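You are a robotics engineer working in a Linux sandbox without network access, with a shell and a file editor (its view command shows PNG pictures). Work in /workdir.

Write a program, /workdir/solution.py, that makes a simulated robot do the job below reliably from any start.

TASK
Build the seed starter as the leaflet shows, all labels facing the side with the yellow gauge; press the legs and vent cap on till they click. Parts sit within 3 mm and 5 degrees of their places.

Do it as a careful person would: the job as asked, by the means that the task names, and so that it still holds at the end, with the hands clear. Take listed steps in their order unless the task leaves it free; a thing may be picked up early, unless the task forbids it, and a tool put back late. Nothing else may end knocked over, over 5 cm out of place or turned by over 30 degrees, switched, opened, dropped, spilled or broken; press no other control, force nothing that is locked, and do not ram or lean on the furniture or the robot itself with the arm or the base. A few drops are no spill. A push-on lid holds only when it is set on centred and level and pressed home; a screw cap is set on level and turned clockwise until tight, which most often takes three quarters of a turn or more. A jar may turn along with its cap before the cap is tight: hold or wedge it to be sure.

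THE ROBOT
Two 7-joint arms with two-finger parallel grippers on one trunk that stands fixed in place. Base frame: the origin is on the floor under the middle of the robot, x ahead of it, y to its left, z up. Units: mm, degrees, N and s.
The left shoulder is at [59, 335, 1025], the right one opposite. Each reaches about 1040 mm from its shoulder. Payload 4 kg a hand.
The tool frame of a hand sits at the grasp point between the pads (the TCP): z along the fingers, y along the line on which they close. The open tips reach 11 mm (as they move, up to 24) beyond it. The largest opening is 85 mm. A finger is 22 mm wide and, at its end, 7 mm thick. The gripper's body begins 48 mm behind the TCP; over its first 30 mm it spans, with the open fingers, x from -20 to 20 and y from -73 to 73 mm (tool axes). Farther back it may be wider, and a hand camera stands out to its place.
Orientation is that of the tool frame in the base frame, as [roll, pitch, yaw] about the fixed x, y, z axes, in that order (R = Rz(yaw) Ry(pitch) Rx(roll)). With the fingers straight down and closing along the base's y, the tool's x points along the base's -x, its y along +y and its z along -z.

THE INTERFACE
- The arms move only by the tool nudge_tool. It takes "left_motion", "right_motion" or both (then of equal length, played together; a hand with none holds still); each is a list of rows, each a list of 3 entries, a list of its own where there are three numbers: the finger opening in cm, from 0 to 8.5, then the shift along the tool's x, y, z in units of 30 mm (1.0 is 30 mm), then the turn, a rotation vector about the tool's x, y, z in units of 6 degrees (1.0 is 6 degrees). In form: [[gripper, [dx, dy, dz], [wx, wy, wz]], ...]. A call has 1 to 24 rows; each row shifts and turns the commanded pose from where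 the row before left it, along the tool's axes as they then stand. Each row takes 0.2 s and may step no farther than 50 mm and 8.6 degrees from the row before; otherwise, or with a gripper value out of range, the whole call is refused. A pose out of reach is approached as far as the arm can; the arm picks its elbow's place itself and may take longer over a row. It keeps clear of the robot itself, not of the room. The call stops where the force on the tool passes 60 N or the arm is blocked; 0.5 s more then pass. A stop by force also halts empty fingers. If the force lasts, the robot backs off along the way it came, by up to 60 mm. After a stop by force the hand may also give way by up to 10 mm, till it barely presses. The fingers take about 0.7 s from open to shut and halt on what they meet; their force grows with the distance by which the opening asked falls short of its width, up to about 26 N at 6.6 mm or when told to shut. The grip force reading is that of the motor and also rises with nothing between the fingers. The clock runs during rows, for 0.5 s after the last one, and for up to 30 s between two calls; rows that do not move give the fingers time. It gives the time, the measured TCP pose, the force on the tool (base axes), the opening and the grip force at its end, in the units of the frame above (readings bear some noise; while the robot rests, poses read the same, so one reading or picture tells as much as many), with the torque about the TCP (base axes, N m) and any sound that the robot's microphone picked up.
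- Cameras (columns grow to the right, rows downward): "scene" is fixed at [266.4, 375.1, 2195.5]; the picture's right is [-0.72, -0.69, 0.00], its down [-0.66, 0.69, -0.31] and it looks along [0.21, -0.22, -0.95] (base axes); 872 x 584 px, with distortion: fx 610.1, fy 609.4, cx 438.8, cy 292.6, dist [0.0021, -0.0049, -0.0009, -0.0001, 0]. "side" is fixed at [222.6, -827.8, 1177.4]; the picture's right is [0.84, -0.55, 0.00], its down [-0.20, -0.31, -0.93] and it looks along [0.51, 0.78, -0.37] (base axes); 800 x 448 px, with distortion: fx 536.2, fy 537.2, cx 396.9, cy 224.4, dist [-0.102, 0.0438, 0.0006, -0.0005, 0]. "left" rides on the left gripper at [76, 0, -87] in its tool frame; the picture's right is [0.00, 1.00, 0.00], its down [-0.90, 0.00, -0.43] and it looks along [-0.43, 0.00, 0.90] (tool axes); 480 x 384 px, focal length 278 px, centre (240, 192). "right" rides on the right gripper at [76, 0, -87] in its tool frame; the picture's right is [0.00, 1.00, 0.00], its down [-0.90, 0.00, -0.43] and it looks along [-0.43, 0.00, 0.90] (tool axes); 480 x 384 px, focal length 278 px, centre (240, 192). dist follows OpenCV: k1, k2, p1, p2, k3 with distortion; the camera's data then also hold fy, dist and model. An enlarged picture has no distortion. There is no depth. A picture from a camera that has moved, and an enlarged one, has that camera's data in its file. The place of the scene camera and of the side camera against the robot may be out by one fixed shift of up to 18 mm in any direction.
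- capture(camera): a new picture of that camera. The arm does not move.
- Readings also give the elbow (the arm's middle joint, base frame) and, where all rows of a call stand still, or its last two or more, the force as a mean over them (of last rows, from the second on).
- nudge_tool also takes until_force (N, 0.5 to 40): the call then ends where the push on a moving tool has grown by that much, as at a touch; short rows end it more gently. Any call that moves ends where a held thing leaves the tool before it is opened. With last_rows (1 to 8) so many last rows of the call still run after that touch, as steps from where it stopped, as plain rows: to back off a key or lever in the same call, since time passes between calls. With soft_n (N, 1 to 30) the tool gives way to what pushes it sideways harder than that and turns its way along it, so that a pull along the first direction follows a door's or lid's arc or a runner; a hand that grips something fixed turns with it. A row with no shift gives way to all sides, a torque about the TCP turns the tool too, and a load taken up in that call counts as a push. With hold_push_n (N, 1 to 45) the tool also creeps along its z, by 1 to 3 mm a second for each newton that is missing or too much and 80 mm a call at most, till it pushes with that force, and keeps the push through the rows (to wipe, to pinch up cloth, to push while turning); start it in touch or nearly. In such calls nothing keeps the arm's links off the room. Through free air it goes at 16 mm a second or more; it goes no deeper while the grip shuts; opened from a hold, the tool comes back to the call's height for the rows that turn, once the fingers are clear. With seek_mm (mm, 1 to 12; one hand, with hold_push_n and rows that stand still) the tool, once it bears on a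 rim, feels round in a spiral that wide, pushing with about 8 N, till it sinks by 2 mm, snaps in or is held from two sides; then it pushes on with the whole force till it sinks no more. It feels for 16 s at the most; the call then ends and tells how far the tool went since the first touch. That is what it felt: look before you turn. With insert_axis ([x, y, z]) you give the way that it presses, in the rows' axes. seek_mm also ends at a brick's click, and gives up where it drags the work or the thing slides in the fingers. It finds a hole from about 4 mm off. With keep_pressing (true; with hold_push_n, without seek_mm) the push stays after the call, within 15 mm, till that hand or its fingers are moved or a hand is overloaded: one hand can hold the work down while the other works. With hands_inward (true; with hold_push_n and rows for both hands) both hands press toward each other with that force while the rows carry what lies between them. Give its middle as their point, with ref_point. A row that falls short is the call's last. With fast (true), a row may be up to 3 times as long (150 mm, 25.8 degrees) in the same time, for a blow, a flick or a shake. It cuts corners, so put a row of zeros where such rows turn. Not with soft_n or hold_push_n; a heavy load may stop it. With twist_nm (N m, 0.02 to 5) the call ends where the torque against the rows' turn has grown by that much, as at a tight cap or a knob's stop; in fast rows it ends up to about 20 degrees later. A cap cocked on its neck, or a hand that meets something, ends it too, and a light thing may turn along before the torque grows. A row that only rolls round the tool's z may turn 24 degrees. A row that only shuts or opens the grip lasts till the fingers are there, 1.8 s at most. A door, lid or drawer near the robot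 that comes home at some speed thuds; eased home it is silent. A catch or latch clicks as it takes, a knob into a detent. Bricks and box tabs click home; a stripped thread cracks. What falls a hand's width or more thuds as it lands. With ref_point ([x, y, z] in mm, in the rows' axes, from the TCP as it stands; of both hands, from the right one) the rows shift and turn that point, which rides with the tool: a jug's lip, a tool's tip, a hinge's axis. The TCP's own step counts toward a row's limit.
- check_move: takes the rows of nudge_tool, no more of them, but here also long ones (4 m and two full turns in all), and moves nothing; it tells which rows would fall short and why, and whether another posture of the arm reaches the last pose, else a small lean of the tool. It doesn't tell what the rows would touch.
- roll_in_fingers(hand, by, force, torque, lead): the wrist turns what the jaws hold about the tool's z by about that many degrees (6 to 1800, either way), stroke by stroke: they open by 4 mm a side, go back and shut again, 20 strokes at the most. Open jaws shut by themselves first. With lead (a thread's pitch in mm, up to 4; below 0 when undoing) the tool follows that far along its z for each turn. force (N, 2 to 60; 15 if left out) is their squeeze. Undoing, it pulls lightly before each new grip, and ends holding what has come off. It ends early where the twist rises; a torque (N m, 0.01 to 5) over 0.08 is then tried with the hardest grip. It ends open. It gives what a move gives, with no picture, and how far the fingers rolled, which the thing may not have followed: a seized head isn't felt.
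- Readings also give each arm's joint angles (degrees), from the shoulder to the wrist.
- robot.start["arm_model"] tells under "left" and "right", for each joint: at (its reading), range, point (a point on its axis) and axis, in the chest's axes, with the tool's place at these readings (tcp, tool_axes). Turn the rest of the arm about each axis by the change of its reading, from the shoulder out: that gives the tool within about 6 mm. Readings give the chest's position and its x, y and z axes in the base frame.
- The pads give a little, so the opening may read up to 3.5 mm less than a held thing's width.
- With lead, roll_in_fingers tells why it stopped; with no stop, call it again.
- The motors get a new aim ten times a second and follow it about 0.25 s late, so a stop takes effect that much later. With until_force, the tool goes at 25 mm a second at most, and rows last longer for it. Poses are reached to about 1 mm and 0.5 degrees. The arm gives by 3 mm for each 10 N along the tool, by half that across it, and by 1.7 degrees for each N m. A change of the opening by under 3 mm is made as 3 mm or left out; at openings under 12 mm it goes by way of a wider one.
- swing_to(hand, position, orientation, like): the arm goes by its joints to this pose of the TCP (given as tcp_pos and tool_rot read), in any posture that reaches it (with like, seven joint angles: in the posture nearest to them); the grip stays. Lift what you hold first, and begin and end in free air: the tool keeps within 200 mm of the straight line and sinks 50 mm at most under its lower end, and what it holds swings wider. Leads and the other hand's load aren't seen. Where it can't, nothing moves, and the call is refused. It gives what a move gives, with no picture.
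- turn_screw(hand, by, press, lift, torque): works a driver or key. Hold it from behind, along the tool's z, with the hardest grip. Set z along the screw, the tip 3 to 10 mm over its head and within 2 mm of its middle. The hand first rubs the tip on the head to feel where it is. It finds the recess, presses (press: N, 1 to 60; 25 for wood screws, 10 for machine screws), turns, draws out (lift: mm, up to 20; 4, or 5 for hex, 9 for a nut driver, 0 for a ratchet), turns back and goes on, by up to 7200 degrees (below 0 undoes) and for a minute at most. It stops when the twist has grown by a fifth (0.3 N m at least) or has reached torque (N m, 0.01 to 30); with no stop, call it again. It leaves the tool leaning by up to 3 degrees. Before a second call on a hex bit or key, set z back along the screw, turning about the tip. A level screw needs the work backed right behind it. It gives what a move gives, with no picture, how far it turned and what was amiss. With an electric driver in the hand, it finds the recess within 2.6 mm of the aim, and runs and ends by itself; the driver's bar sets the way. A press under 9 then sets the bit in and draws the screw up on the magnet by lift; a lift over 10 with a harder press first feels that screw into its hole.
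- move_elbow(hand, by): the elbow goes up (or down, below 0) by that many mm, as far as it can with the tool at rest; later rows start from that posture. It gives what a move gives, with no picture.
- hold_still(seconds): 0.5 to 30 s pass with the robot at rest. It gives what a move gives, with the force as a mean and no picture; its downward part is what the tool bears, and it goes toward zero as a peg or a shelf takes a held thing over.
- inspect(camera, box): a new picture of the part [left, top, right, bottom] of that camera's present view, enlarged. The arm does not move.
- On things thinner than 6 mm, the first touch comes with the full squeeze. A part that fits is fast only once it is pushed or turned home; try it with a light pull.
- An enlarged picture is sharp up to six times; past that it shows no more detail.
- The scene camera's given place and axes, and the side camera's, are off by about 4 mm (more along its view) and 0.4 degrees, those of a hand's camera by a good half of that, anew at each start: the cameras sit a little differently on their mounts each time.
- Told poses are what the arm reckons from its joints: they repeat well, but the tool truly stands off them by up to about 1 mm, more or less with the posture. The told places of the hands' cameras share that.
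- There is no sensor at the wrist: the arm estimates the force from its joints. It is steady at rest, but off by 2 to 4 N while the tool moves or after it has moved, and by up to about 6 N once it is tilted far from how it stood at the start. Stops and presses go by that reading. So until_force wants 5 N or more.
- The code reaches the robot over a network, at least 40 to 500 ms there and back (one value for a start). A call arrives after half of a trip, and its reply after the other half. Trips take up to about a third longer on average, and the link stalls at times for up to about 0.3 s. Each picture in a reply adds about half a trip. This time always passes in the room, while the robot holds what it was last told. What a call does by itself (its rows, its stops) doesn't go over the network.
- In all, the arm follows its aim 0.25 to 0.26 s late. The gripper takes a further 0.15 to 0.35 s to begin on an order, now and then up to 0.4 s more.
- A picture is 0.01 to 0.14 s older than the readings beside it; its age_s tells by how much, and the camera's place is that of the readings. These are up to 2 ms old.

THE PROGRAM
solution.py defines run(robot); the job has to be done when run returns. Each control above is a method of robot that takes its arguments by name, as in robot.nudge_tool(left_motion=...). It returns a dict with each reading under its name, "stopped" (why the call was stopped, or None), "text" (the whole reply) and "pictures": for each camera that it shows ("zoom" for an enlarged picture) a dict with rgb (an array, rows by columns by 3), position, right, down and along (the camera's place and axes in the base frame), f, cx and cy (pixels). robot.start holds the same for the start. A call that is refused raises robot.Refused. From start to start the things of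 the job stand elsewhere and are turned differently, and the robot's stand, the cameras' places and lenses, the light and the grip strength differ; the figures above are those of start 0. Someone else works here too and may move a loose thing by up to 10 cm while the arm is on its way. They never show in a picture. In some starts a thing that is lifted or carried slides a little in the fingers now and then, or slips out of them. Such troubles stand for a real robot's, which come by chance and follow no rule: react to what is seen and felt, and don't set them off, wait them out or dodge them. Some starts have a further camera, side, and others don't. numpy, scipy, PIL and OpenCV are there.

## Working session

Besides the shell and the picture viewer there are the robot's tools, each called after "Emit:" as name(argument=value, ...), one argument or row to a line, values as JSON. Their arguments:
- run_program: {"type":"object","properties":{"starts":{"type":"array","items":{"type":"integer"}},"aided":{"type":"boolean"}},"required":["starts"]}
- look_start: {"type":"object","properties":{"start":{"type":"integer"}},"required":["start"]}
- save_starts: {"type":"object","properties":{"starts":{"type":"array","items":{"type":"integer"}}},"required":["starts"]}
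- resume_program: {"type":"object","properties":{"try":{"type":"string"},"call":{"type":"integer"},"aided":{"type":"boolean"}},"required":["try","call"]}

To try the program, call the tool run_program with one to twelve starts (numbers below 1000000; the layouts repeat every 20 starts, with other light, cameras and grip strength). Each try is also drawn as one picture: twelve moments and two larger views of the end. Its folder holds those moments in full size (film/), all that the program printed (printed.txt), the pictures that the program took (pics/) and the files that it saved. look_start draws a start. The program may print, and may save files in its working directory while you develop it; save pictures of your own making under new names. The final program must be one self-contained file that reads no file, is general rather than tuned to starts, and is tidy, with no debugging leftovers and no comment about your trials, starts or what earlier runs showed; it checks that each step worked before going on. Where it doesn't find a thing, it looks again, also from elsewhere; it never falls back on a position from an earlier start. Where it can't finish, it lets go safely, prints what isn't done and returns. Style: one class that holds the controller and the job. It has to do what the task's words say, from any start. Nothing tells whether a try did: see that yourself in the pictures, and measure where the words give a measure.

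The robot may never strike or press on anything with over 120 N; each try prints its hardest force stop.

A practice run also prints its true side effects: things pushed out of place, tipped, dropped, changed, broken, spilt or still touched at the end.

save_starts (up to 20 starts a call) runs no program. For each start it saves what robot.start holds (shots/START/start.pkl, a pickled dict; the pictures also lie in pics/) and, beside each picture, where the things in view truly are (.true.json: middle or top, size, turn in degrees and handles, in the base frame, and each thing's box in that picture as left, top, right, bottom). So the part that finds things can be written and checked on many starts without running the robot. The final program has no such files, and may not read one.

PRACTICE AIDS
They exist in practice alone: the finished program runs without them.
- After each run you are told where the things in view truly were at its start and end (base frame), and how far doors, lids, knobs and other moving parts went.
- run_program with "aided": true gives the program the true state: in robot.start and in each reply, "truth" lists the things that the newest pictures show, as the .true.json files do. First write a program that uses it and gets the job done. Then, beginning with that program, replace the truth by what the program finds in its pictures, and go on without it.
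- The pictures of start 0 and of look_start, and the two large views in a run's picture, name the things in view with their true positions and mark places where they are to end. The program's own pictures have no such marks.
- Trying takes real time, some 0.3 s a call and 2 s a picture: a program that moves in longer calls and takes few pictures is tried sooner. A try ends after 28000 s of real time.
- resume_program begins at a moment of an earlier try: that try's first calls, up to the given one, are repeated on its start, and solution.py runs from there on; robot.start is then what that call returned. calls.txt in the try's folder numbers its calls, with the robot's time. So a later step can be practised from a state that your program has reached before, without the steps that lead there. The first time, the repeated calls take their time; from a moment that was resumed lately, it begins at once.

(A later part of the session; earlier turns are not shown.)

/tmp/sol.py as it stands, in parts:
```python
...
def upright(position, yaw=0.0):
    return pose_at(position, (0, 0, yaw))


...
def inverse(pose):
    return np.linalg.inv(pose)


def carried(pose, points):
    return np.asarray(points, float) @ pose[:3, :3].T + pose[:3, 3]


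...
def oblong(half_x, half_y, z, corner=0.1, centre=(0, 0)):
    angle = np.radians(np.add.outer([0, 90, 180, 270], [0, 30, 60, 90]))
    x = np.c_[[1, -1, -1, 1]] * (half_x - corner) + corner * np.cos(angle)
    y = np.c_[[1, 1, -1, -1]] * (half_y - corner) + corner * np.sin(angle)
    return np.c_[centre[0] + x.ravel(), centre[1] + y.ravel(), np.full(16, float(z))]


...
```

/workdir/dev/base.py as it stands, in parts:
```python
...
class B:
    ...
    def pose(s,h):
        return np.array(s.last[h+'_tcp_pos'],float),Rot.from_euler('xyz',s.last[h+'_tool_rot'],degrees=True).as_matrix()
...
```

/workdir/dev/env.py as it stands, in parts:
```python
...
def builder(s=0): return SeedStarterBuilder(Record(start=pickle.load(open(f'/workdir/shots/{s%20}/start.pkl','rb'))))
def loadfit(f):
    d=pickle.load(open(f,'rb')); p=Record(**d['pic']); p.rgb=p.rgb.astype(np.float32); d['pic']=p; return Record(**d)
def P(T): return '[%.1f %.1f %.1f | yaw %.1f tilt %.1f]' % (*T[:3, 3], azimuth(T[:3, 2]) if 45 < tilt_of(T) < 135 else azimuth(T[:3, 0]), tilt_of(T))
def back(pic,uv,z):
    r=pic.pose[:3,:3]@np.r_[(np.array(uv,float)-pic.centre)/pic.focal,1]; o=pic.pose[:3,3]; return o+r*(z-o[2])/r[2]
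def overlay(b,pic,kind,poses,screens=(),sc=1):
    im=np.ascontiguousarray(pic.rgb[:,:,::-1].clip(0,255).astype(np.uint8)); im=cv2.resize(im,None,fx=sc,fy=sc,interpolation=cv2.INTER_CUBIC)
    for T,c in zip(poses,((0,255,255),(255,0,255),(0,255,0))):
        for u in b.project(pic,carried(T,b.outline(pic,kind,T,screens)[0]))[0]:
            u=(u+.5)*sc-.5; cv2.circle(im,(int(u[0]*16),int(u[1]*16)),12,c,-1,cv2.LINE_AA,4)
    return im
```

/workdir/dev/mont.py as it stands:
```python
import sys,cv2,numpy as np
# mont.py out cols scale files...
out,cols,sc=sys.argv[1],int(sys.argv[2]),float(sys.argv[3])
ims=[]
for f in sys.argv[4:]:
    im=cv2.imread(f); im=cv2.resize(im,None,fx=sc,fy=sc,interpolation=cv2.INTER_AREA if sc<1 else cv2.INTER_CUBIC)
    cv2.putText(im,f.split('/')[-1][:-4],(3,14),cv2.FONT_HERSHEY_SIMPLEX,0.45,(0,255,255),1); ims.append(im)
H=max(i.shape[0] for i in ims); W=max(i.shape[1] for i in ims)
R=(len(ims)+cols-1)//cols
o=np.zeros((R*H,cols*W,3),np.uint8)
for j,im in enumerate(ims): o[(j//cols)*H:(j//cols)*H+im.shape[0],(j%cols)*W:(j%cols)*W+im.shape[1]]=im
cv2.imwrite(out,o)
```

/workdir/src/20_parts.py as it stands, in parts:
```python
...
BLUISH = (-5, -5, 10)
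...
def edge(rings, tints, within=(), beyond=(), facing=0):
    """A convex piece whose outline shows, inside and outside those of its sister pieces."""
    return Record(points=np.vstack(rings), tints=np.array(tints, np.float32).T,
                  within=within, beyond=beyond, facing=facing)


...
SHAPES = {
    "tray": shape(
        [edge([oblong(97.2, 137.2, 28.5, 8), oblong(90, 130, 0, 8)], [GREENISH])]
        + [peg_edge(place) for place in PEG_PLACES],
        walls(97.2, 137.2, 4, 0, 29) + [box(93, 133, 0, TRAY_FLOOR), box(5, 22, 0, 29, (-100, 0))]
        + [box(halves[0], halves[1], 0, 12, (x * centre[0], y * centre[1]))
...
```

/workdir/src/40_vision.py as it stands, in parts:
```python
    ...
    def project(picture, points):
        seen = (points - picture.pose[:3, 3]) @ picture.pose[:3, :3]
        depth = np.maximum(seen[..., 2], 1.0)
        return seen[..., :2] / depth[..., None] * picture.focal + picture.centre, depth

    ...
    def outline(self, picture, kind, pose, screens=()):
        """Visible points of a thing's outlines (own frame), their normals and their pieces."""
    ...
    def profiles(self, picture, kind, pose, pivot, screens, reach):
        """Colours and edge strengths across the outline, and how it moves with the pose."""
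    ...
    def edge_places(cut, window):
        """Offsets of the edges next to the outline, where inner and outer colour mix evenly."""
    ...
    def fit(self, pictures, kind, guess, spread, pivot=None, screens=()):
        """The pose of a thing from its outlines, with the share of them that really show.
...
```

```bash
cd /workdir; sed -n '/read_rack/,$p' runs/012_start6/log.txt | grep -v 'label 0' | cut -c1-190 | head -230
```

```text
> read_rack @49 t=105
  f021 rack 0.84 [544.8 -198.1 739.1 | yaw 0.6 tilt 0.1] d [ 0.5 -9.4  0.1] [-0. -0.  0.]
  f024 blue label 1.00 [545.6 -292.2 745.1 | yaw -0.1 tilt 1.8] d [ 1.   0.8 -0.1] [ 0.1  1.7 -0.7]
  f026 yellow label 1.00 [545.1 -254.9 745.1 | yaw -0.0 tilt 1.8] d [ 0.8  0.1 -0.1] [ 0.   1.7 -0.6]
  f038 yellow label 1.00 [543.5 -103.4 744.9 | yaw 1.0 tilt 2.0] d [ 1.  -0.2 -0.1] [-0.   1.9  0.4]
> install leg peg[664.6 -31.4 739.0 | yaw 0.2 tilt 0.0] (0,0,3.00) @52 t=117
  > pick leg[697.1 -456.0 746.9 | yaw 121.8 tilt 89.9] plan(right cost 0.1 lean 0 w 16 play 16 drop 0.0) <24> @52 t=117
    f040 deck 0.98 [691.8 -237.7 748.5 | yaw -1.8 tilt 3.1] d [0.  6.  4.1] [ 0.5 -3.  -1.8]
    f041 leg 0.96 [697.1 -462.9 747.0 | yaw 122.1 tilt 90.1] d [-0.1 -6.9  0. ] [-0.1 -0.1  0.3]
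    > feel_down right [693.4 -457.0 765.8 | yaw -57.9 tilt 180.0] @58 t=127
    < feel_down -0.24
      miss before [-0.38 -0.46] after [-0.28  0.74] rot [0.08 0.05 0.08] F [ 1.4 -1.6  0. ] w 32.5
      held w 16.0 F [ 1.8 -0.9  0.3]
  < pick plan(right cost 0.1 lean 0 w 16 play 16 drop 0.0)
  > hand_over right plan(left cost 0.1 lean 10 w 16 play 16 drop 0) @62 t=133
    > check_load right @64 t=139
      f042 leg 0.63 [614.8 79.4 886.5 | yaw 90.2 tilt 39.5] d [ 1.1  0.  -0.4] [-0.   0.5  0.2]
      held w 16.0 F [-0.2 -0.2  1.6]
  > lower_load plan(left cost 0.1 lean 10 w 16 play 16 drop 0) peg[664.6 -31.4 739.0 | yaw 0.2 tilt 0.0] @73 t=162
    > check_load left @75 t=169
      f043 leg 0.91 [665.7 -32.3 871.3 | yaw 0.0 tilt 0.7] d [ 0.4 -0.5  1.6] [-0.2 -0.6 -0. ]
    f044 peg 1.00 [663.6 -31.8 739.0 | yaw 0.1 tilt 0.0] d [-1.  -0.4  0. ] [ 0. -0. -0.]
    > feel_down left [661.7 -31.5 785.3 | yaw 0.2 tilt 170.6] 1.20 @78 t=171
    < feel_down 6.60
      miss before [-0.23 -0.85] after [0.17 0.45] rot [ 0.04 -0.21 -0.17] F [ 1.  -0.5  1.3] w 16.0
  > press left @79 t=175
    HEARD snap @80
  < press True
    pressed [ 0.9 -0.5 -1. ] rot [-0.1   0.1   0.48] F [-0.1  0.1  2.5] w 16.0
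  > check_seat left leg[663.9 -31.6 741.5 | yaw 0.5 tilt 0.1] [664.6 -31.4 742.0 | yaw 0.2 tilt 0.0] @82 t=183
    f045 leg 0.91 [664.2 -31.8 742.7 | yaw 0.1 tilt 0.3] d [-0.3 -0.4  0.7] [-0.1  0.2 -0. ]
  < check_seat True
< install leg[664.6 -31.4 742.0 | yaw 0.2 tilt 0.0]
> install leg peg[664.1 172.6 739.0 | yaw 0.2 tilt 0.0] (0,0,3.00) @83 t=183
  > pick leg[471.8 7.8 747.0 | yaw -143.6 tilt 90.0] plan(right cost 0.3 lean 0 w 16 play 16 drop 0.0) <24> @83 t=183
    f046 cap 0.89 [446.6 -63.8 738.3 | yaw -0.2 tilt 0.1] d [-1.2 -0.6 -0.8] [ 0.  -0.  -0.1]
    f047 leg 0.97 [474.8 10.6 747.2 | yaw -143.7 tilt 90.2] d [2.9 2.8 0.1] [ 0.1 -0.1 -0.1]
    > feel_down right [469.2 6.5 765.9 | yaw 36.3 tilt 180.0] @91 t=203
    < feel_down 0.04
      miss before [ 0.7  -0.36] after [-0.6   0.24] rot [-0.14  0.02  0.09] F [ 2.1 -1.   0.2] w 31.6
      held w 16.0 F [ 2.2 -0.9  0.1]
  < pick plan(right cost 0.4 lean 0 w 16 play 16 drop 0.0)
  > hand_over right plan(left cost 0.0 lean 0 w 16 play 16 drop 0) @94 t=208
    > check_load right @97 t=217
      f048 leg 0.71 [614.0 81.5 892.6 | yaw 89.6 tilt 44.6] d [-5.8 -0.2  2.6] [-0.   0.5  0.6]
      held w 16.0 F [-0.1 -0.2  1.2]
  > lower_load plan(left cost 0.0 lean 0 w 16 play 16 drop 0) peg[664.1 172.6 739.0 | yaw 0.2 tilt 0.0] @107 t=240
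    > check_load left @109 t=247
      f049 leg 0.97 [662.2 171.2 864.6 | yaw -0.1 tilt 0.5] d [-2.4 -0.3 -5.5] [-0.4  0.1 -0. ]
    f050 peg 1.00 [663.3 171.9 739.1 | yaw 0.2 tilt 0.0] d [-0.8 -0.7  0. ] [-0. -0.  0.]
    > feel_down left [666.0 172.0 791.1 | yaw 0.2 tilt 179.6] 1.20 @112 t=249
    < feel_down 6.86
      miss before [ 0.1  -0.11] after [ 0.9  -0.51] rot [0.21 0.14 0.23] F [-0.1  0.6  1.4] w 15.7
  > press left @113 t=253
    HEARD snap @114
  < press True
    pressed [ 0.1  0.6 -1.1] rot [-0.2 -0.1 -0. ] F [0.4 0.5 3.5] w 15.7
  > check_seat left leg[663.4 172.0 742.1 | yaw 0.4 tilt 0.0] [664.1 172.6 742.0 | yaw 0.2 tilt 0.0] @116 t=261
    f051 leg 0.92 [663.1 171.8 742.6 | yaw 0.3 tilt 0.1] d [-0.9 -0.7  0.6] [-0.1  0.1  0.2]
  < check_seat True
< install leg[664.1 172.6 742.0 | yaw 0.2 tilt 0.0]
> install leg peg[564.6 -31.7 739.0 | yaw 0.2 tilt 0.0] (0,0,3.00) @117 t=261
  > pick leg[432.0 -125.8 747.1 | yaw -97.8 tilt 90.1] plan(right cost 1.0 lean 0 w 16 play 16 drop 0.0) <24> @117 t=261
    f052 block 0.76 [461.2 -229.2 739.6 | yaw 0.2 tilt 0.3] d [-1.4 -1.   0.8] [-0.1  0.   0.2]
    f053 leg 1.00 [430.0 -127.3 747.3 | yaw -97.6 tilt 90.3] d [-1.9 -1.5  0.1] [ 0.2 -0.   0.2]
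    > feel_down right [429.6 -130.3 765.9 | yaw 82.4 tilt 180.0] @125 t=279
    < feel_down 0.04
      miss before [-0.62 -0.03] after [ 0.48 -0.13] rot [-0.2   0.03  0.3 ] F [ 4.  -1.   0.4] w 31.6
      held w 16.0 F [ 2.2 -1.8 -0.2]
  < pick plan(right cost 1.1 lean 0 w 16 play 16 drop 0.0)
  > hand_over right plan(left cost 0.0 lean 0 w 16 play 16 drop 0) @128 t=284
    > check_load right @131 t=294
      f054 leg 0.76 [613.8 81.3 888.9 | yaw 90.0 tilt 43.4] d [ 1.4 -0.  -0.3] [-0.   2.1  0.1]
      held w 16.0 F [-1.2 -0.1  0.9]
  > lower_load plan(left cost 0.0 lean 0 w 16 play 16 drop 0) peg[564.6 -31.7 739.0 | yaw 0.2 tilt 0.0] @141 t=317
    > check_load left @143 t=325
      f055 leg 0.84 [565.2 -32.9 871.7 | yaw 29.9 tilt 1.5] d [-0.2 -0.4  0.8] [-0.2 -1.4 -0. ]
    f056 peg 1.00 [563.5 -33.2 739.1 | yaw 0.2 tilt 0.0] d [-1.1 -1.5  0. ] [ 0. -0.  0.]
    > feel_down left [564.6 -32.2 785.2 | yaw 30.2 tilt 178.6] 1.20 @146 t=327
    < feel_down 6.14
      miss before [-0.15 -0.7 ] after [0.15 0.  ] rot [-0.14 -0.08  0.22] F [-0.2 -0.5  0.8] w 16.0
  > press left @147 t=331
    HEARD snap @148
  < press True
    pressed [ 0.3  0.4 -1.2] rot [-0.09 -0.05  0.  ] F [-1.1  0.1  1.3] w 16.0
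  > check_seat left leg[563.4 -34.1 741.8 | yaw 30.4 tilt 0.3] [564.6 -31.7 742.0 | yaw 0.2 tilt 0.0] @150 t=339
    f057 leg 0.87 [564.0 -33.1 742.8 | yaw 0.3 tilt 0.2] d [-0.6 -1.3  0.7] [-0.1  0.2  0.1]
  < check_seat True
< install leg[564.6 -31.7 742.0 | yaw 0.2 tilt 0.0]
> install leg peg[564.1 172.3 739.0 | yaw 0.2 tilt 0.0] (0,0,3.00) @151 t=339
  > pick leg[587.4 -349.2 747.0 | yaw -113.0 tilt 90.0] plan(right cost 5.0 lean 0 w 16 play 16 drop 0) <24> @151 t=339
    f058 rack 0.72 [545.2 -200.7 739.1 | yaw 0.2 tilt 0.1] d [ 0.4 -2.6  0.1] [-0.  -0.  -0.3]
    f059 leg 0.96 [585.8 -354.7 747.2 | yaw -112.6 tilt 90.2] d [-1.4 -5.5  0.2] [ 0.1 -0.   0.4]
    > feel_down right [583.1 -361.1 765.9 | yaw 67.4 tilt 180.0] @159 t=358
    < feel_down 0.49
      miss before [ 0.28 -0.17] after [ 0.38 -0.27] rot [-0.26 -0.11  0.09] F [ 2.  -3.  -0.4] w 31.6
      held w 16.0 F [ 2.4 -2.8 -0.9]
  < pick plan(right cost 0.5 lean 0 w 16 play 16 drop 0.0)
  > hand_over right plan(left cost 0.0 lean 0 w 16 play 16 drop 0) @162 t=364
    > check_load right @165 t=373
      f060 leg 0.69 [614.0 81.1 891.2 | yaw 90.0 tilt 43.6] d [-4.9 -0.2  2.3] [-0.   1.2  0.4]
      held w 16.0 F [0.7 0.7 1.4]
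  > lower_load plan(left cost 0.0 lean 0 w 16 play 16 drop 0) peg[564.1 172.3 739.0 | yaw 0.2 tilt 0.0] @175 t=396
    > check_load left @177 t=402
      f061 leg 0.97 [562.5 172.1 864.4 | yaw 0.2 tilt 0.8] d [-1.7 -0.6 -6. ] [-0.5 -0.5 -0. ]
    f062 peg 1.00 [563.2 170.8 739.1 | yaw 0.2 tilt 0.0] d [-0.9 -1.5  0. ] [ 0. -0.  0.]
    > feel_down left [564.7 171.0 792.8 | yaw 0.2 tilt 179.3] 1.20 @180 t=405
    < feel_down 6.53
      miss before [-0.31  0.19] after [ 0.59 -0.01] rot [-0.15 -0.    0.01] F [-0.8  0.5  1.5] w 16.0
  > press left @181 t=409
    HEARD snap @182
  < press True
    pressed [ 0.1  0.  -1.3] rot [ 0.  -0.1 -0. ] F [-1.4  0.5  1. ] w 16.0
  > check_seat left leg[563.1 170.6 742.3 | yaw 0.2 tilt 0.1] [564.1 172.3 742.0 | yaw 0.2 tilt 0.0] @184 t=416
    f063 leg 0.87 [562.1 171.2 742.8 | yaw 0.2 tilt 0.2] d [-1.9 -1.1  0.8] [-0.   0.2  0.1]
  < check_seat True
< install leg[564.1 172.3 742.0 | yaw 0.2 tilt 0.0]
> install deck tray[614.3 70.4 739.0 | yaw 0.2 tilt 0.0] (0,0,43.00) @185 t=416
  > pick deck[691.8 -237.7 748.5 | yaw -1.8 tilt 3.1] plan(right cost 0.1 lean 10 w 24 play 16 drop 0) ([614.3 70.4 782.0 | yaw 0.2 tilt 0.0],[614.3 70.4 782.0 | yaw -179.8 tilt 0.0]) @185 t
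    f064 deck 0.77 [691.6 -242.0 752.3 | yaw 0.1 tilt 0.8] d [ 0.1 -4.1  3.9] [-1.6  2.5  1.8]
    > feel_down right [691.4 -243.7 771.3 | yaw 90.1 tilt 170.6] @193 t=435
    < feel_down 0.16
      miss before [-0.34  0.18] after [0.46 0.28] rot [-0.06  0.   -0.23] F [ 0.9 -2.1 -0.4] w 40.3
      held w 23.2 F [ 1.  -2.4 -0.4]
  < pick plan(right cost 0.1 lean 10 w 24 play 16 drop 0)
  > lower_load plan(right cost 0.1 lean 10 w 24 play 16 drop 0) None @196 t=440
    > check_load right @197 t=443
      f065 deck 0.79 [614.9 70.9 878.6 | yaw 0.5 tilt 0.4] d [ 0.8 -0.1  1.3] [ 0.1 -0.5  0.3]
    > feel_down right [614.2 68.0 795.0 | yaw 89.9 tilt 170.5] 1.20 @199 t=445
    < feel_down 6.69
      miss before [ 0.11 -0.43] after [0.51 0.47] rot [-0.23 -0.16 -0.03] F [ 1.2 -1.4 -0.2] w 23.2
  > check_seat right deck[614.9 70.9 783.7 | yaw 0.1 tilt 0.3] [614.3 70.4 782.0 | yaw 0.2 tilt 0.0] @202 t=452
    f066 deck 0.78 [615.0 70.2 784.5 | yaw 0.1 tilt 2.1] d [0.6 0.  2.5] [-2.1 -0.  -0.1]
  < check_seat True
< install deck[614.3 70.4 782.0 | yaw 0.2 tilt 0.0]
> install pot deck[614.3 70.4 782.0 | yaw 0.2 tilt 0.0] (36,60,-40.00) @203 t=452
  > pick pot[450.0 182.4 738.7 | yaw 55.4 tilt 0.1] plan(left cost 0.3 lean 10 w 50 play 16 drop 0) ([650.2 130.5 742.0 | yaw 0.2 tilt 0.0],[650.2 130.5 742.0 | yaw -179.8 tilt 0.0]) @203 t=
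    f067 pot 0.94 [435.8 282.2 738.5 | yaw 65.5 tilt 0.2] d [ 0.1  3.1 -0.3] [-0.   0.   0.4]
    f068 pot 0.92 [449.6 184.7 737.5 | yaw 55.2 tilt 0.3] d [-0.3  2.5 -1.2] [-0.3  0.2 -0.1]
    > feel_down left [449.1 183.9 808.3 | yaw 55.2 tilt 170.3] @210 t=468
    < feel_down 0.17
      miss before [-0.74 -0.  ] after [ 0.16 -0.  ] rot [-0.45  0.04  0.22] F [0.4 0.3 1.3] w 66.4
    FAIL gripping the pot
      held w 0.0 F [0.4 0.3 1.4]
  > recover @212 t=471
  > survey @214 t=474
  > pick pot[555.1 469.1 738.8 | yaw 16.9 tilt 1.2] plan(left cost 0.3 lean 10 w 50 play 16 drop 0) ([650.2 130.5 742.0 | yaw 0.2 tilt 0.0],[650.2 130.5 742.0 | yaw -179.8 tilt 0.0]) @223 t=
    f069 pot 0.92 [447.6 463.1 738.2 | yaw 169.4 tilt 0.3] d [ 1.5  2.3 -0.6] [-0.2 -0.1  0.2]
    f070 pot 0.83 [556.6 471.5 737.4 | yaw 17.3 tilt 1.2] d [ 1.6  2.4 -1.4] [-0.1  0.2  0.4]
    > feel_down left [555.9 469.7 808.2 | yaw 17.1 tilt 170.1] @229 t=495
    < feel_down -0.07
      miss before [ 0.61 -0.35] after [ 0.11 -0.45] rot [ 0.13 -0.36  0.12] F [-0.3  0.6  0.9] w 66.4
      held w 49.6 F [-0.4  0.6  0.7]
  < pick plan(left cost 0.3 lean 10 w 50 play 16 drop 0)
  > lower_load plan(left cost 0.3 lean 10 w 50 play 16 drop 0) None @232 t=501
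    > check_load left @234 t=505
      f071 pot 0.81 [649.4 129.9 871.2 | yaw 0.4 tilt 0.9] d [-0.1  0.2  0.1] [-0.7  0.4  0.3]
    > feel_down left [648.8 130.2 808.0 | yaw -0.3 tilt 169.6] 2.50 @236 t=506
    < feel_down 5.69
      miss before [-0.98  0.18] after [1.72 0.38] rot [ 0.06 -0.05  0.19] F [-0.9  0.3  1.1] w 49.6
  > check_seat left pot[652.0 130.9 742.7 | yaw 0.3 tilt 0.1] [650.2 130.5 742.0 | yaw 0.2 tilt 0.0] @239 t=515
    f072 pot 0.99 [652.0 129.4 742.9 | yaw 0.2 tilt 0.3] d [ 1.9 -1.1  0.9] [-0.   0.3  0. ]
  < check_seat True
< install pot[650.2 130.5 742.0 | yaw 0.2 tilt 0.0]
> install pot deck[614.3 70.4 782.0 | yaw 0.2 tilt 0.0] (36,0,-40.00) @240 t=515
  > pick pot[435.8 279.1 738.8 | yaw 65.1 tilt 0.1] plan(left cost 1.0 lean 0 w 50 play 16 drop 0) ([650.3 70.5 742.0 | yaw 0.2 tilt 0.0],[650.3 70.5 742.0 | yaw -179.8 tilt 0.0]) @240 t=515
    f073 pot 0.95 [521.2 317.1 737.7 | yaw 43.8 tilt 0.1] d [ 0.4  3.7 -0.8] [ 0.1 -0.1 -0.4]
    f074 pot 0.81 [435.3 282.6 737.8 | yaw 65.4 tilt 0.4] d [-0.3  3.5 -1. ] [0.1 0.3 0.3]
    > feel_down left [435.8 282.4 807.0 | yaw -24.6 tilt 179.6] @245 t=522
    < feel_down 0.09
      miss before [-0.13  0.66] after [-0.83  0.06] rot [ 0.06 -0.03 -0.14] F [-0.4  0.   0.3] w 66.4
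      held w 49.6 F [ 0.2 -0.3  0.2]
  < pick plan(left cost 1.0 lean 0 w 50 play 16 drop 0)
  > lower_load plan(left cost 1.0 lean 0 w 50 play 16 drop 0) None @248 t=527
    > check_load left @250 t=532
      f075 pot 0.52 [650.4 70.3 870.2 | yaw 0.2 tilt 0.9] d [-0.6 -0.4 -1. ] [-0.4 -0.6  0.2]
    > feel_down left [650.5 70.2 807.5 | yaw -90.0 tilt 179.2] 2.50 @252 t=534
    < feel_down 4.36
      miss before [0.54 0.31] after [0.34 0.91] rot [-0.14  0.13  0.11] F [0.8 1.  1.7] w 49.6
  > check_seat left pot[650.5 71.5 741.4 | yaw 0.3 tilt 0.1] [650.3 70.5 742.0 | yaw 0.2 tilt 0.0] @255 t=542
    f076 pot 0.83 [650.6 71.3 742.2 | yaw 0.2 tilt 0.6] d [0.2 0.4 0.2] [ 0.6 -0.2  0.1]
  < check_seat True
< install pot[650.3 70.5 742.0 | yaw 0.2 tilt 0.0]
> install pot deck[614.3 70.4 782.0 | yaw 0.2 tilt 0.0] (36,-60,-40.00) @256 t=542
  > pick pot[468.5 120.6 738.3 | yaw 56.6 tilt 0.6] plan(left cost 1.1 lean 0 w 50 play 16 drop 0) ([650.5 10.5 742.0 | yaw 0.2 tilt 0.0],[650.5 10.5 742.0 | yaw -179.8 tilt 0.0]) @256 t=542
    f077 pot 0.90 [466.9 124.0 737.1 | yaw 56.3 tilt 0.6] d [-1.5  3.3 -1.3] [ 0.   0.2 -0.3]
    > feel_down left [466.7 123.3 806.3 | yaw -33.7 tilt 179.4] @262 t=550
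    < feel_down -0.19
      miss before [0.38 0.92] after [ 0.08 -0.58] rot [-0.17  0.17  0.42] F [0.6 0.  0.8] w 66.1
      held w 49.6 F [ 0.7 -0.1 -0.5]
  < pick plan(left cost 1.1 lean 0 w 50 play 16 drop 0)
  > lower_load plan(left cost 1.1 lean 0 w 50 play 16 drop 0) None @265 t=555
    > check_load left @266 t=558
      f078 pot 0.81 [650.2 10.0 867.8 | yaw 0.1 tilt 1.0] d [-1.  -0.4 -2.5] [-0.5 -0.9 -0.1]
    > feel_down left [650.7 9.2 808.4 | yaw -89.8 tilt 178.9] 2.50 @268 t=560
    < feel_down 3.43
      miss before [-0.06  0.01] after [0.84 1.01] rot [-0.04 -0.06 -0.02] F [ 0.7 -0.4  1.7] w 49.6
  > check_seat left pot[651.3 11.5 740.5 | yaw 0.1 tilt 0.1] [650.5 10.5 742.0 | yaw 0.2 tilt 0.0] @271 t=569
    f079 pot 0.87 [650.8 11.5 742.1 | yaw 0.2 tilt 0.7] d [0.3 0.6 0.1] [ 0.7 -0.1  0. ]
  < check_seat True
< install pot[650.5 10.5 742.0 | yaw 0.2 tilt 0.0]
> install pot deck[614.3 70.4 782.0 | yaw 0.2 tilt 0.0] (-36,60,-40.00) @272 t=569
  > pick pot[479.2 591.7 738.9 | yaw 68.6 tilt 0.2] plan(left cost 0.5 lean 10 w 50 play 16 drop 0) ([578.2 130.3 742.0 | yaw 0.2 tilt 0.0],[578.2 130.3 742.0 | yaw -179.8 tilt 0.0]) @272 t=
    f080 pot 0.93 [481.8 593.6 737.1 | yaw 68.4 tilt 0.3] d [ 2.6  2.  -1.9] [-0.2  0.1 -0.2]
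    > feel_down left [481.1 592.6 807.8 | yaw 68.5 tilt 170.2] @279 t=582
    < feel_down 0.32
      miss before [0.21 0.69] after [ 0.01 -0.91] rot [-0.11  0.15 -0.07] F [0.1 0.7 0.5] w 66.1
      held w 49.6 F [0.1 0.6 0.5]
  < pick plan(left cost 0.5 lean 10 w 50 play 16 drop 0)
  > lower_load plan(left cost 0.5 lean 10 w 50 play 16 drop 0) None @282 t=587
    > check_load left @284 t=593
      f081 pot 0.91 [579.5 130.8 872.1 | yaw 0.5 tilt 0.2] d [ 0.8 -0.   1.4] [ 0.1 -0.1  0.1]
    > feel_down left [575.0 130.5 806.9 | yaw 0.1 tilt 170.1] 2.50 @286 t=595
    < feel_down 6.03
      miss before [0.35 0.41] after [ 0.55 -0.89] rot [-0.21  0.25  0.26] F [-0.4  0.3  1.4] w 49.6
  > check_seat left pot[578.4 129.3 743.1 | yaw 0.4 tilt 0.3] [578.2 130.3 742.0 | yaw 0.2 tilt 0.0] @289 t=603
    f082 pot 0.99 [578.3 129.2 742.7 | yaw 0.5 tilt 0.2] d [ 0.3 -1.1  0.6] [-0.   0.2  0.3]
  < check_seat True
< install pot[578.2 130.3 742.0 | yaw 0.2 tilt 0.0]
> install pot deck[614.3 70.4 782.0 | yaw 0.2 tilt 0.0] (-36,0,-40.00) @290 t=603
  > pick pot[447.6 463.1 738.2 | yaw 169.4 tilt 0.3] plan(left cost 1.0 lean 0 w 50 play 16 drop 0) ([578.3 70.3 742.0 | yaw 0.2 tilt 0.0],[578.3 70.3 742.0 | yaw -179.8 tilt 0.0]) @290 t=60
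    f083 pot 0.98 [448.0 462.5 737.3 | yaw 169.0 tilt 0.5] d [ 0.4 -0.4 -0.9] [-0.3  0.1 -0.4]
    > feel_down left [447.9 463.1 806.5 | yaw 79.0 tilt 179.5] @295 t=611
    < feel_down 0.68
      miss before [ 0.27 -0.35] after [0.27 0.35] rot [ 0.13 -0.05 -0.33] F [0.1 0.3 1. ] w 66.4
      held w 49.6 F [0.7 0.  1.3]
  < pick plan(left cost 1.0 lean 0 w 50 play 16 drop 0)
  > lower_load plan(left cost 1.0 lean 0 w 50 play 16 drop 0) None @298 t=616
    STOP stopped in row 10 (left hand): the held thing left the tool; the commanded pose is now the measured one
    HEARD thud @299
```

View /workdir/runs/012_start6/film.png

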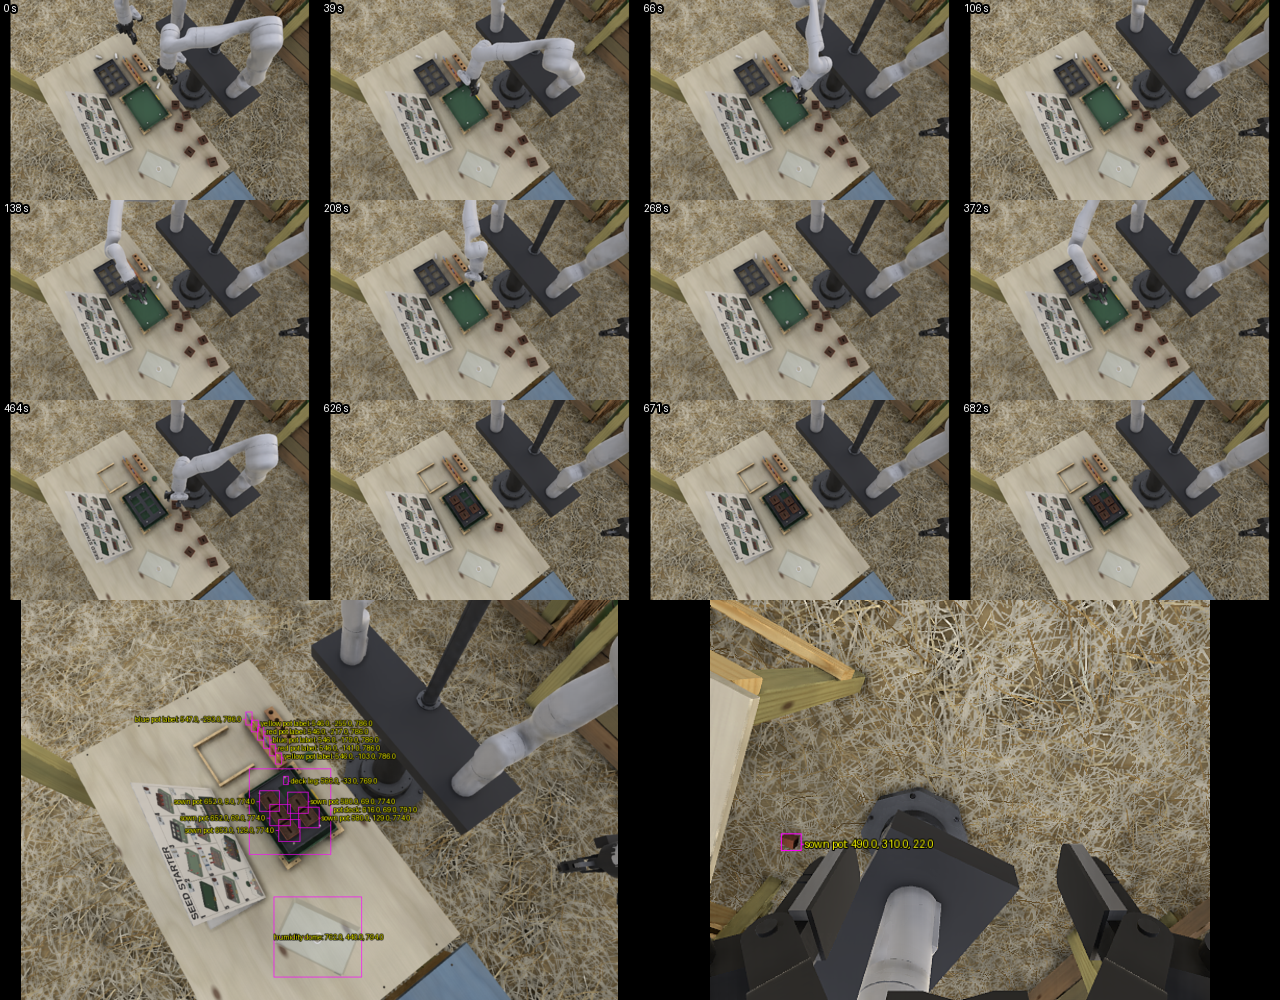

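```bash
cd /workdir && R=runs/012_start6; python dev/mont.py pics/m.png 4 0.95 $R/f042.jpg $R/f048.jpg $R/f043.jpg $R/f049.jpg $R/f044.jpg $R/f045.jpg $R/f064.jpg $R/f065.jpg $R/f066.jpg $R/f071.jpg $R/f075.jpg $R/f076.jpg; sed -n '/HEARD thud/,$p' $R/log.txt | cut -c1-150 | head -30
```

```text
    HEARD thud @299
    FAIL carrying the pot
  > recover @299 t=619
    HEARD thud @300
  > survey @301 t=621
  > pick pot[520.5 313.1 738.7 | yaw 44.2 tilt 0.4] plan(left cost 1.0 lean 0 w 50 play 16 drop 0) ([578.3 70.3 742.0 | yaw 0.2 tilt 0.0],[578.3 70.3 
    f084 pot 0.92 [520.5 317.2 737.6 | yaw 44.0 tilt 0.5] d [ 0.1  3.9 -1.1] [ 0.3  0.2 -0.2]
    > feel_down left [521.1 317.3 806.8 | yaw -46.0 tilt 179.5] @317 t=641
    < feel_down 0.12
      miss before [-0.06 -0.18] after [-0.36  0.42] rot [ 0.04 -0.2   0.01] F [-0.2  0.1  0.6] w 66.4
      held w 49.6 F [-0.6  0.5  0.1]
  < pick plan(left cost 1.0 lean 0 w 50 play 16 drop 0)
  > lower_load plan(left cost 1.0 lean 0 w 50 play 16 drop 0) None @320 t=647
    > check_load left @321 t=650
      f085 pot 0.69 [578.5 70.7 866.0 | yaw 0.6 tilt 1.3] d [-1.2 -0.4 -3.1] [ 0.5 -1.   0.5]
    > feel_down left [578.7 69.0 809.9 | yaw -90.3 tilt 178.8] 2.50 @324 t=652
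    < feel_down 1.76
      miss before [ 0.51 -0.3 ] after [0.01 1.1 ] rot [ 0.06 -0.42  0.03] F [-0.3  0.7  2.2] w 49.6
  > check_seat left pot[578.0 71.8 737.9 | yaw 0.2 tilt 0.4] [578.3 70.3 742.0 | yaw 0.2 tilt 0.0] @327 t=660
    f086 pot 0.81 [578.7 71.2 742.4 | yaw -0.4 tilt 0.8] d [0.3 0.4 0.3] [ 0.8 -0.1 -0.6]
  < check_seat True
< install pot[578.3 70.3 742.0 | yaw 0.2 tilt 0.0]
> install pot deck[614.3 70.4 782.0 | yaw 0.2 tilt 0.0] (-36,-60,-40.00) @328 t=660
  FAIL finding a pot that can be taken
  > recover @328 t=660
  > survey @328 t=660
  FAIL finding a pot that can be taken
  > recover @337 t=666
  > survey @337 t=666
  FAIL finding a pot that can be taken
```

View /workdir/pics/m.png

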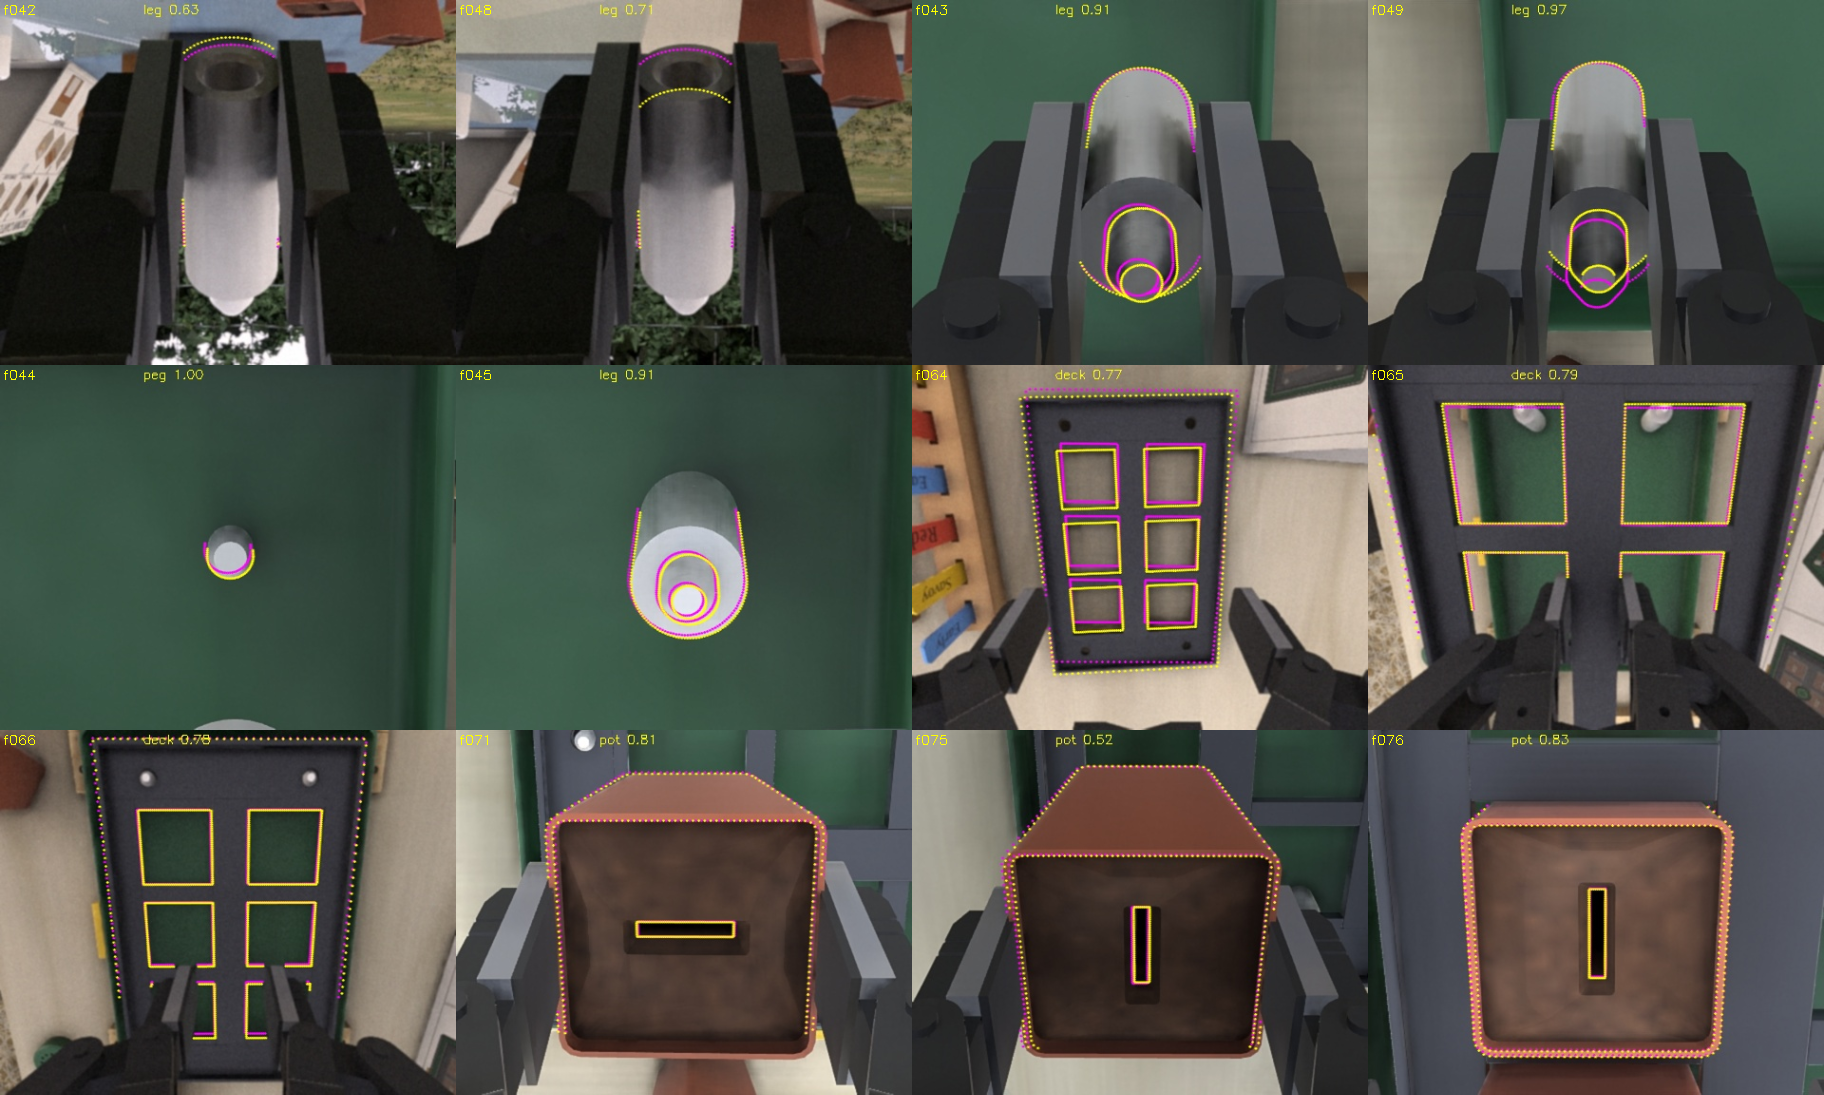

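```bash
cd /workdir && python - <<'E'
import sys; sys.path.insert(0,'dev')
from env import *
b=builder(6); ims=[]
for f in ('f064','f065'):
    d=loadfit(f'runs/012_start6/{f}.pkl'); d.pic.rgb=255*(d.pic.rgb/255)**.6
    T=d.pose if f=='f065' else upright((691.6,-242,753),0.1)
    ims.append(overlay(b,d.pic,'deck',[T],sc=2))
cv2.imwrite('pics/m.png',np.hstack(ims))
E
```

```text
(no output)
```

View /workdir/pics/m.png

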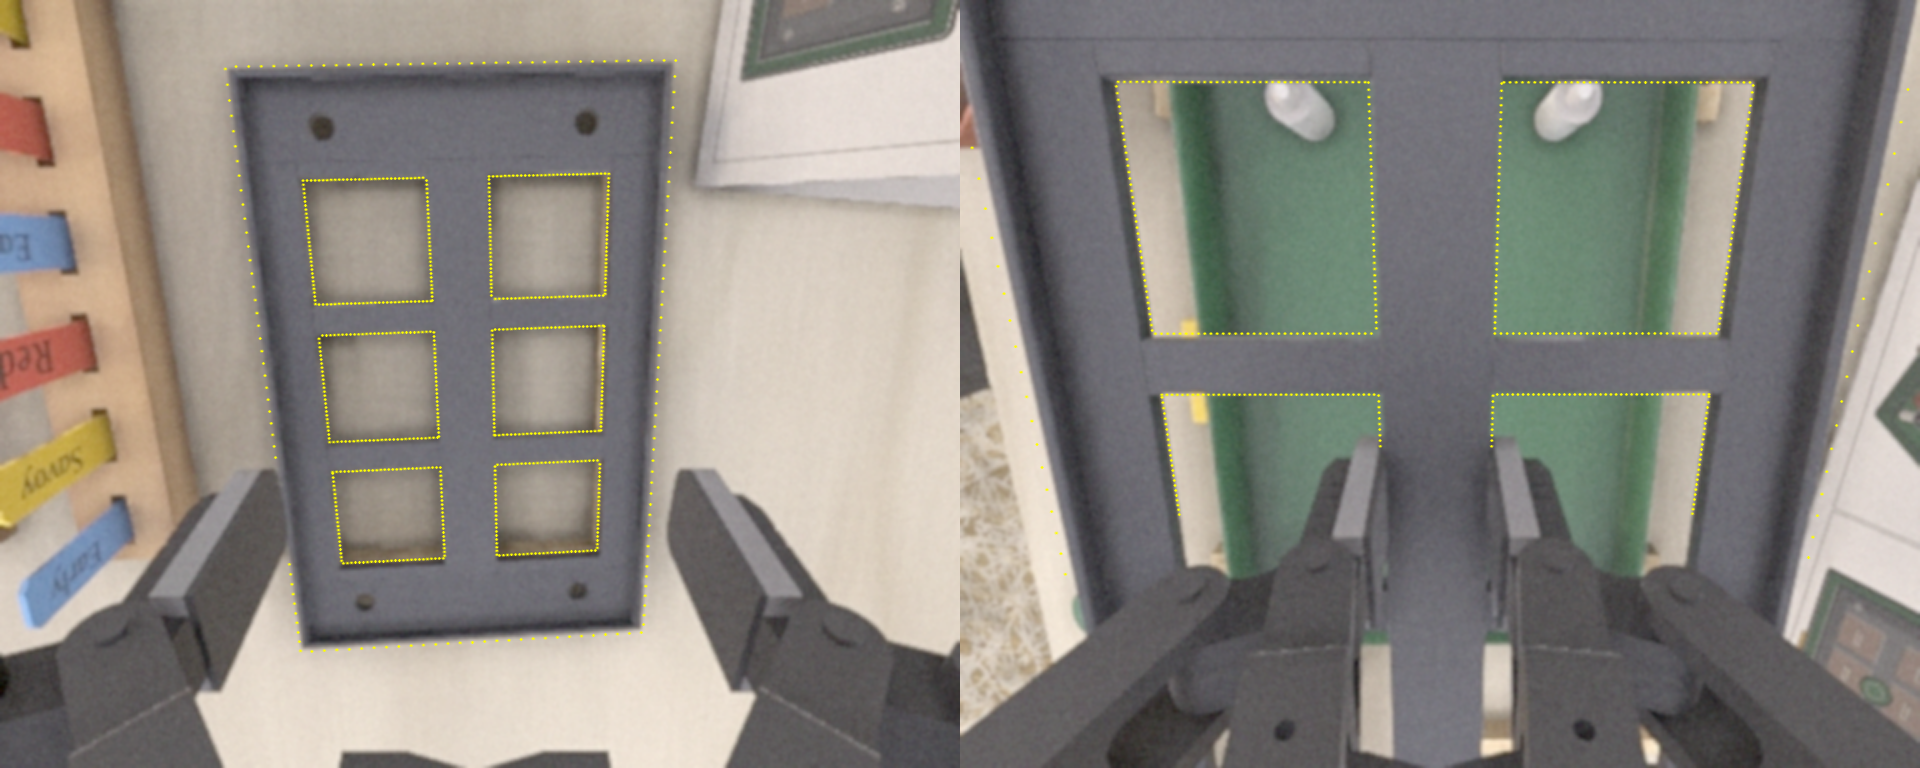

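```bash
cd /workdir && python - <<'E'
import sys; sys.path.insert(0,'dev')
from env import *
b=builder(6)
ds=[loadfit(f'runs/012_start6/{f}.pkl') for f in ('f064','f065','f066')]
E0=SHAPES['deck'].edges
# pose from the windows alone, then offsets of each piece
for d,g in zip(ds,(upright((691.6,-242,753),0.1),ds[1].pose,upright((614.5,70.3,783),0.1))):
    SHAPES['deck'].edges=[edge([oblong(1,1,0)],[BLUISH])]+E0[1:]
    T,s=b.fit([d.pic],'deck',g,(1,1,2,1,1,.5)); print(P(T),s, 'eye',carried(inverse(T),d.pic.pose[:3,3]))
    SHAPES['deck'].edges=E0
    pts,nr,pc=b.outline(d.pic,'deck',T); cut=b.profiles(d.pic,'deck',T,T,(),5); off,w=b.edge_places(cut,5*cut.scale)
    px=b.project(d.pic,carried(T,pts))[0]+nr*off[:,None]
    loc=Record(**vars(d.pic)); loc.pose=inverse(T)@d.pic.pose
    for name,m,ax in (('+x',pts[:,0]>79,0),('-x',pts[:,0]<-79,0),('+y',pts[:,1]>120,1),('-y',pts[:,1]<-120,1)):
        m=m&(pc==0)&(w>.5)
        if m.sum()>4: print('  ',name,[round(float(np.median([back(loc,u,z)[ax] for u in px[m]])),1) for z in (0,5,9,11,13)])
    print('   window offsets mm',np.median(off[pc>0])/cut.scale)
E
```

```text
[691.4 -241.7 754.2 | yaw 0.3 tilt 0.4] 0.8270106221547799 eye [ -1.11  60.72 230.25]
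   +x [82.6, 80.8, 79.3, 78.6, 77.9]
   -x [-82.4, -80.6, -79.2, -78.5, -77.8]
   +y [122.7, 121.4, 120.3, 119.8, 119.2]
   -y [-128.4, -124.3, -121.0, -119.4, -117.7]
   window offsets mm 0.11840451393821831
[615.0 70.9 878.7 | yaw 0.5 tilt 0.4] 0.8421052631578947 eye [  0.35  58.66 116.14]
   +x [87.6, 83.9, 80.9, 79.4, 77.9]
   -x [-87.7, -83.9, -80.9, -79.4, -77.9]
   window offsets mm 0.241152432362295
[614.9 70.4 786.3 | yaw 0.1 tilt 1.6] 0.9001490312965723 eye [ -1.01  53.98 207.98]
   +x [83.4, 81.3, 79.7, 78.9, 78.1]
   -x [-83.3, -81.3, -79.8, -79.0, -78.2]
   +y [123.9, 122.2, 120.8, 120.2, 119.5]
   window offsets mm 0.3040915072045468
```

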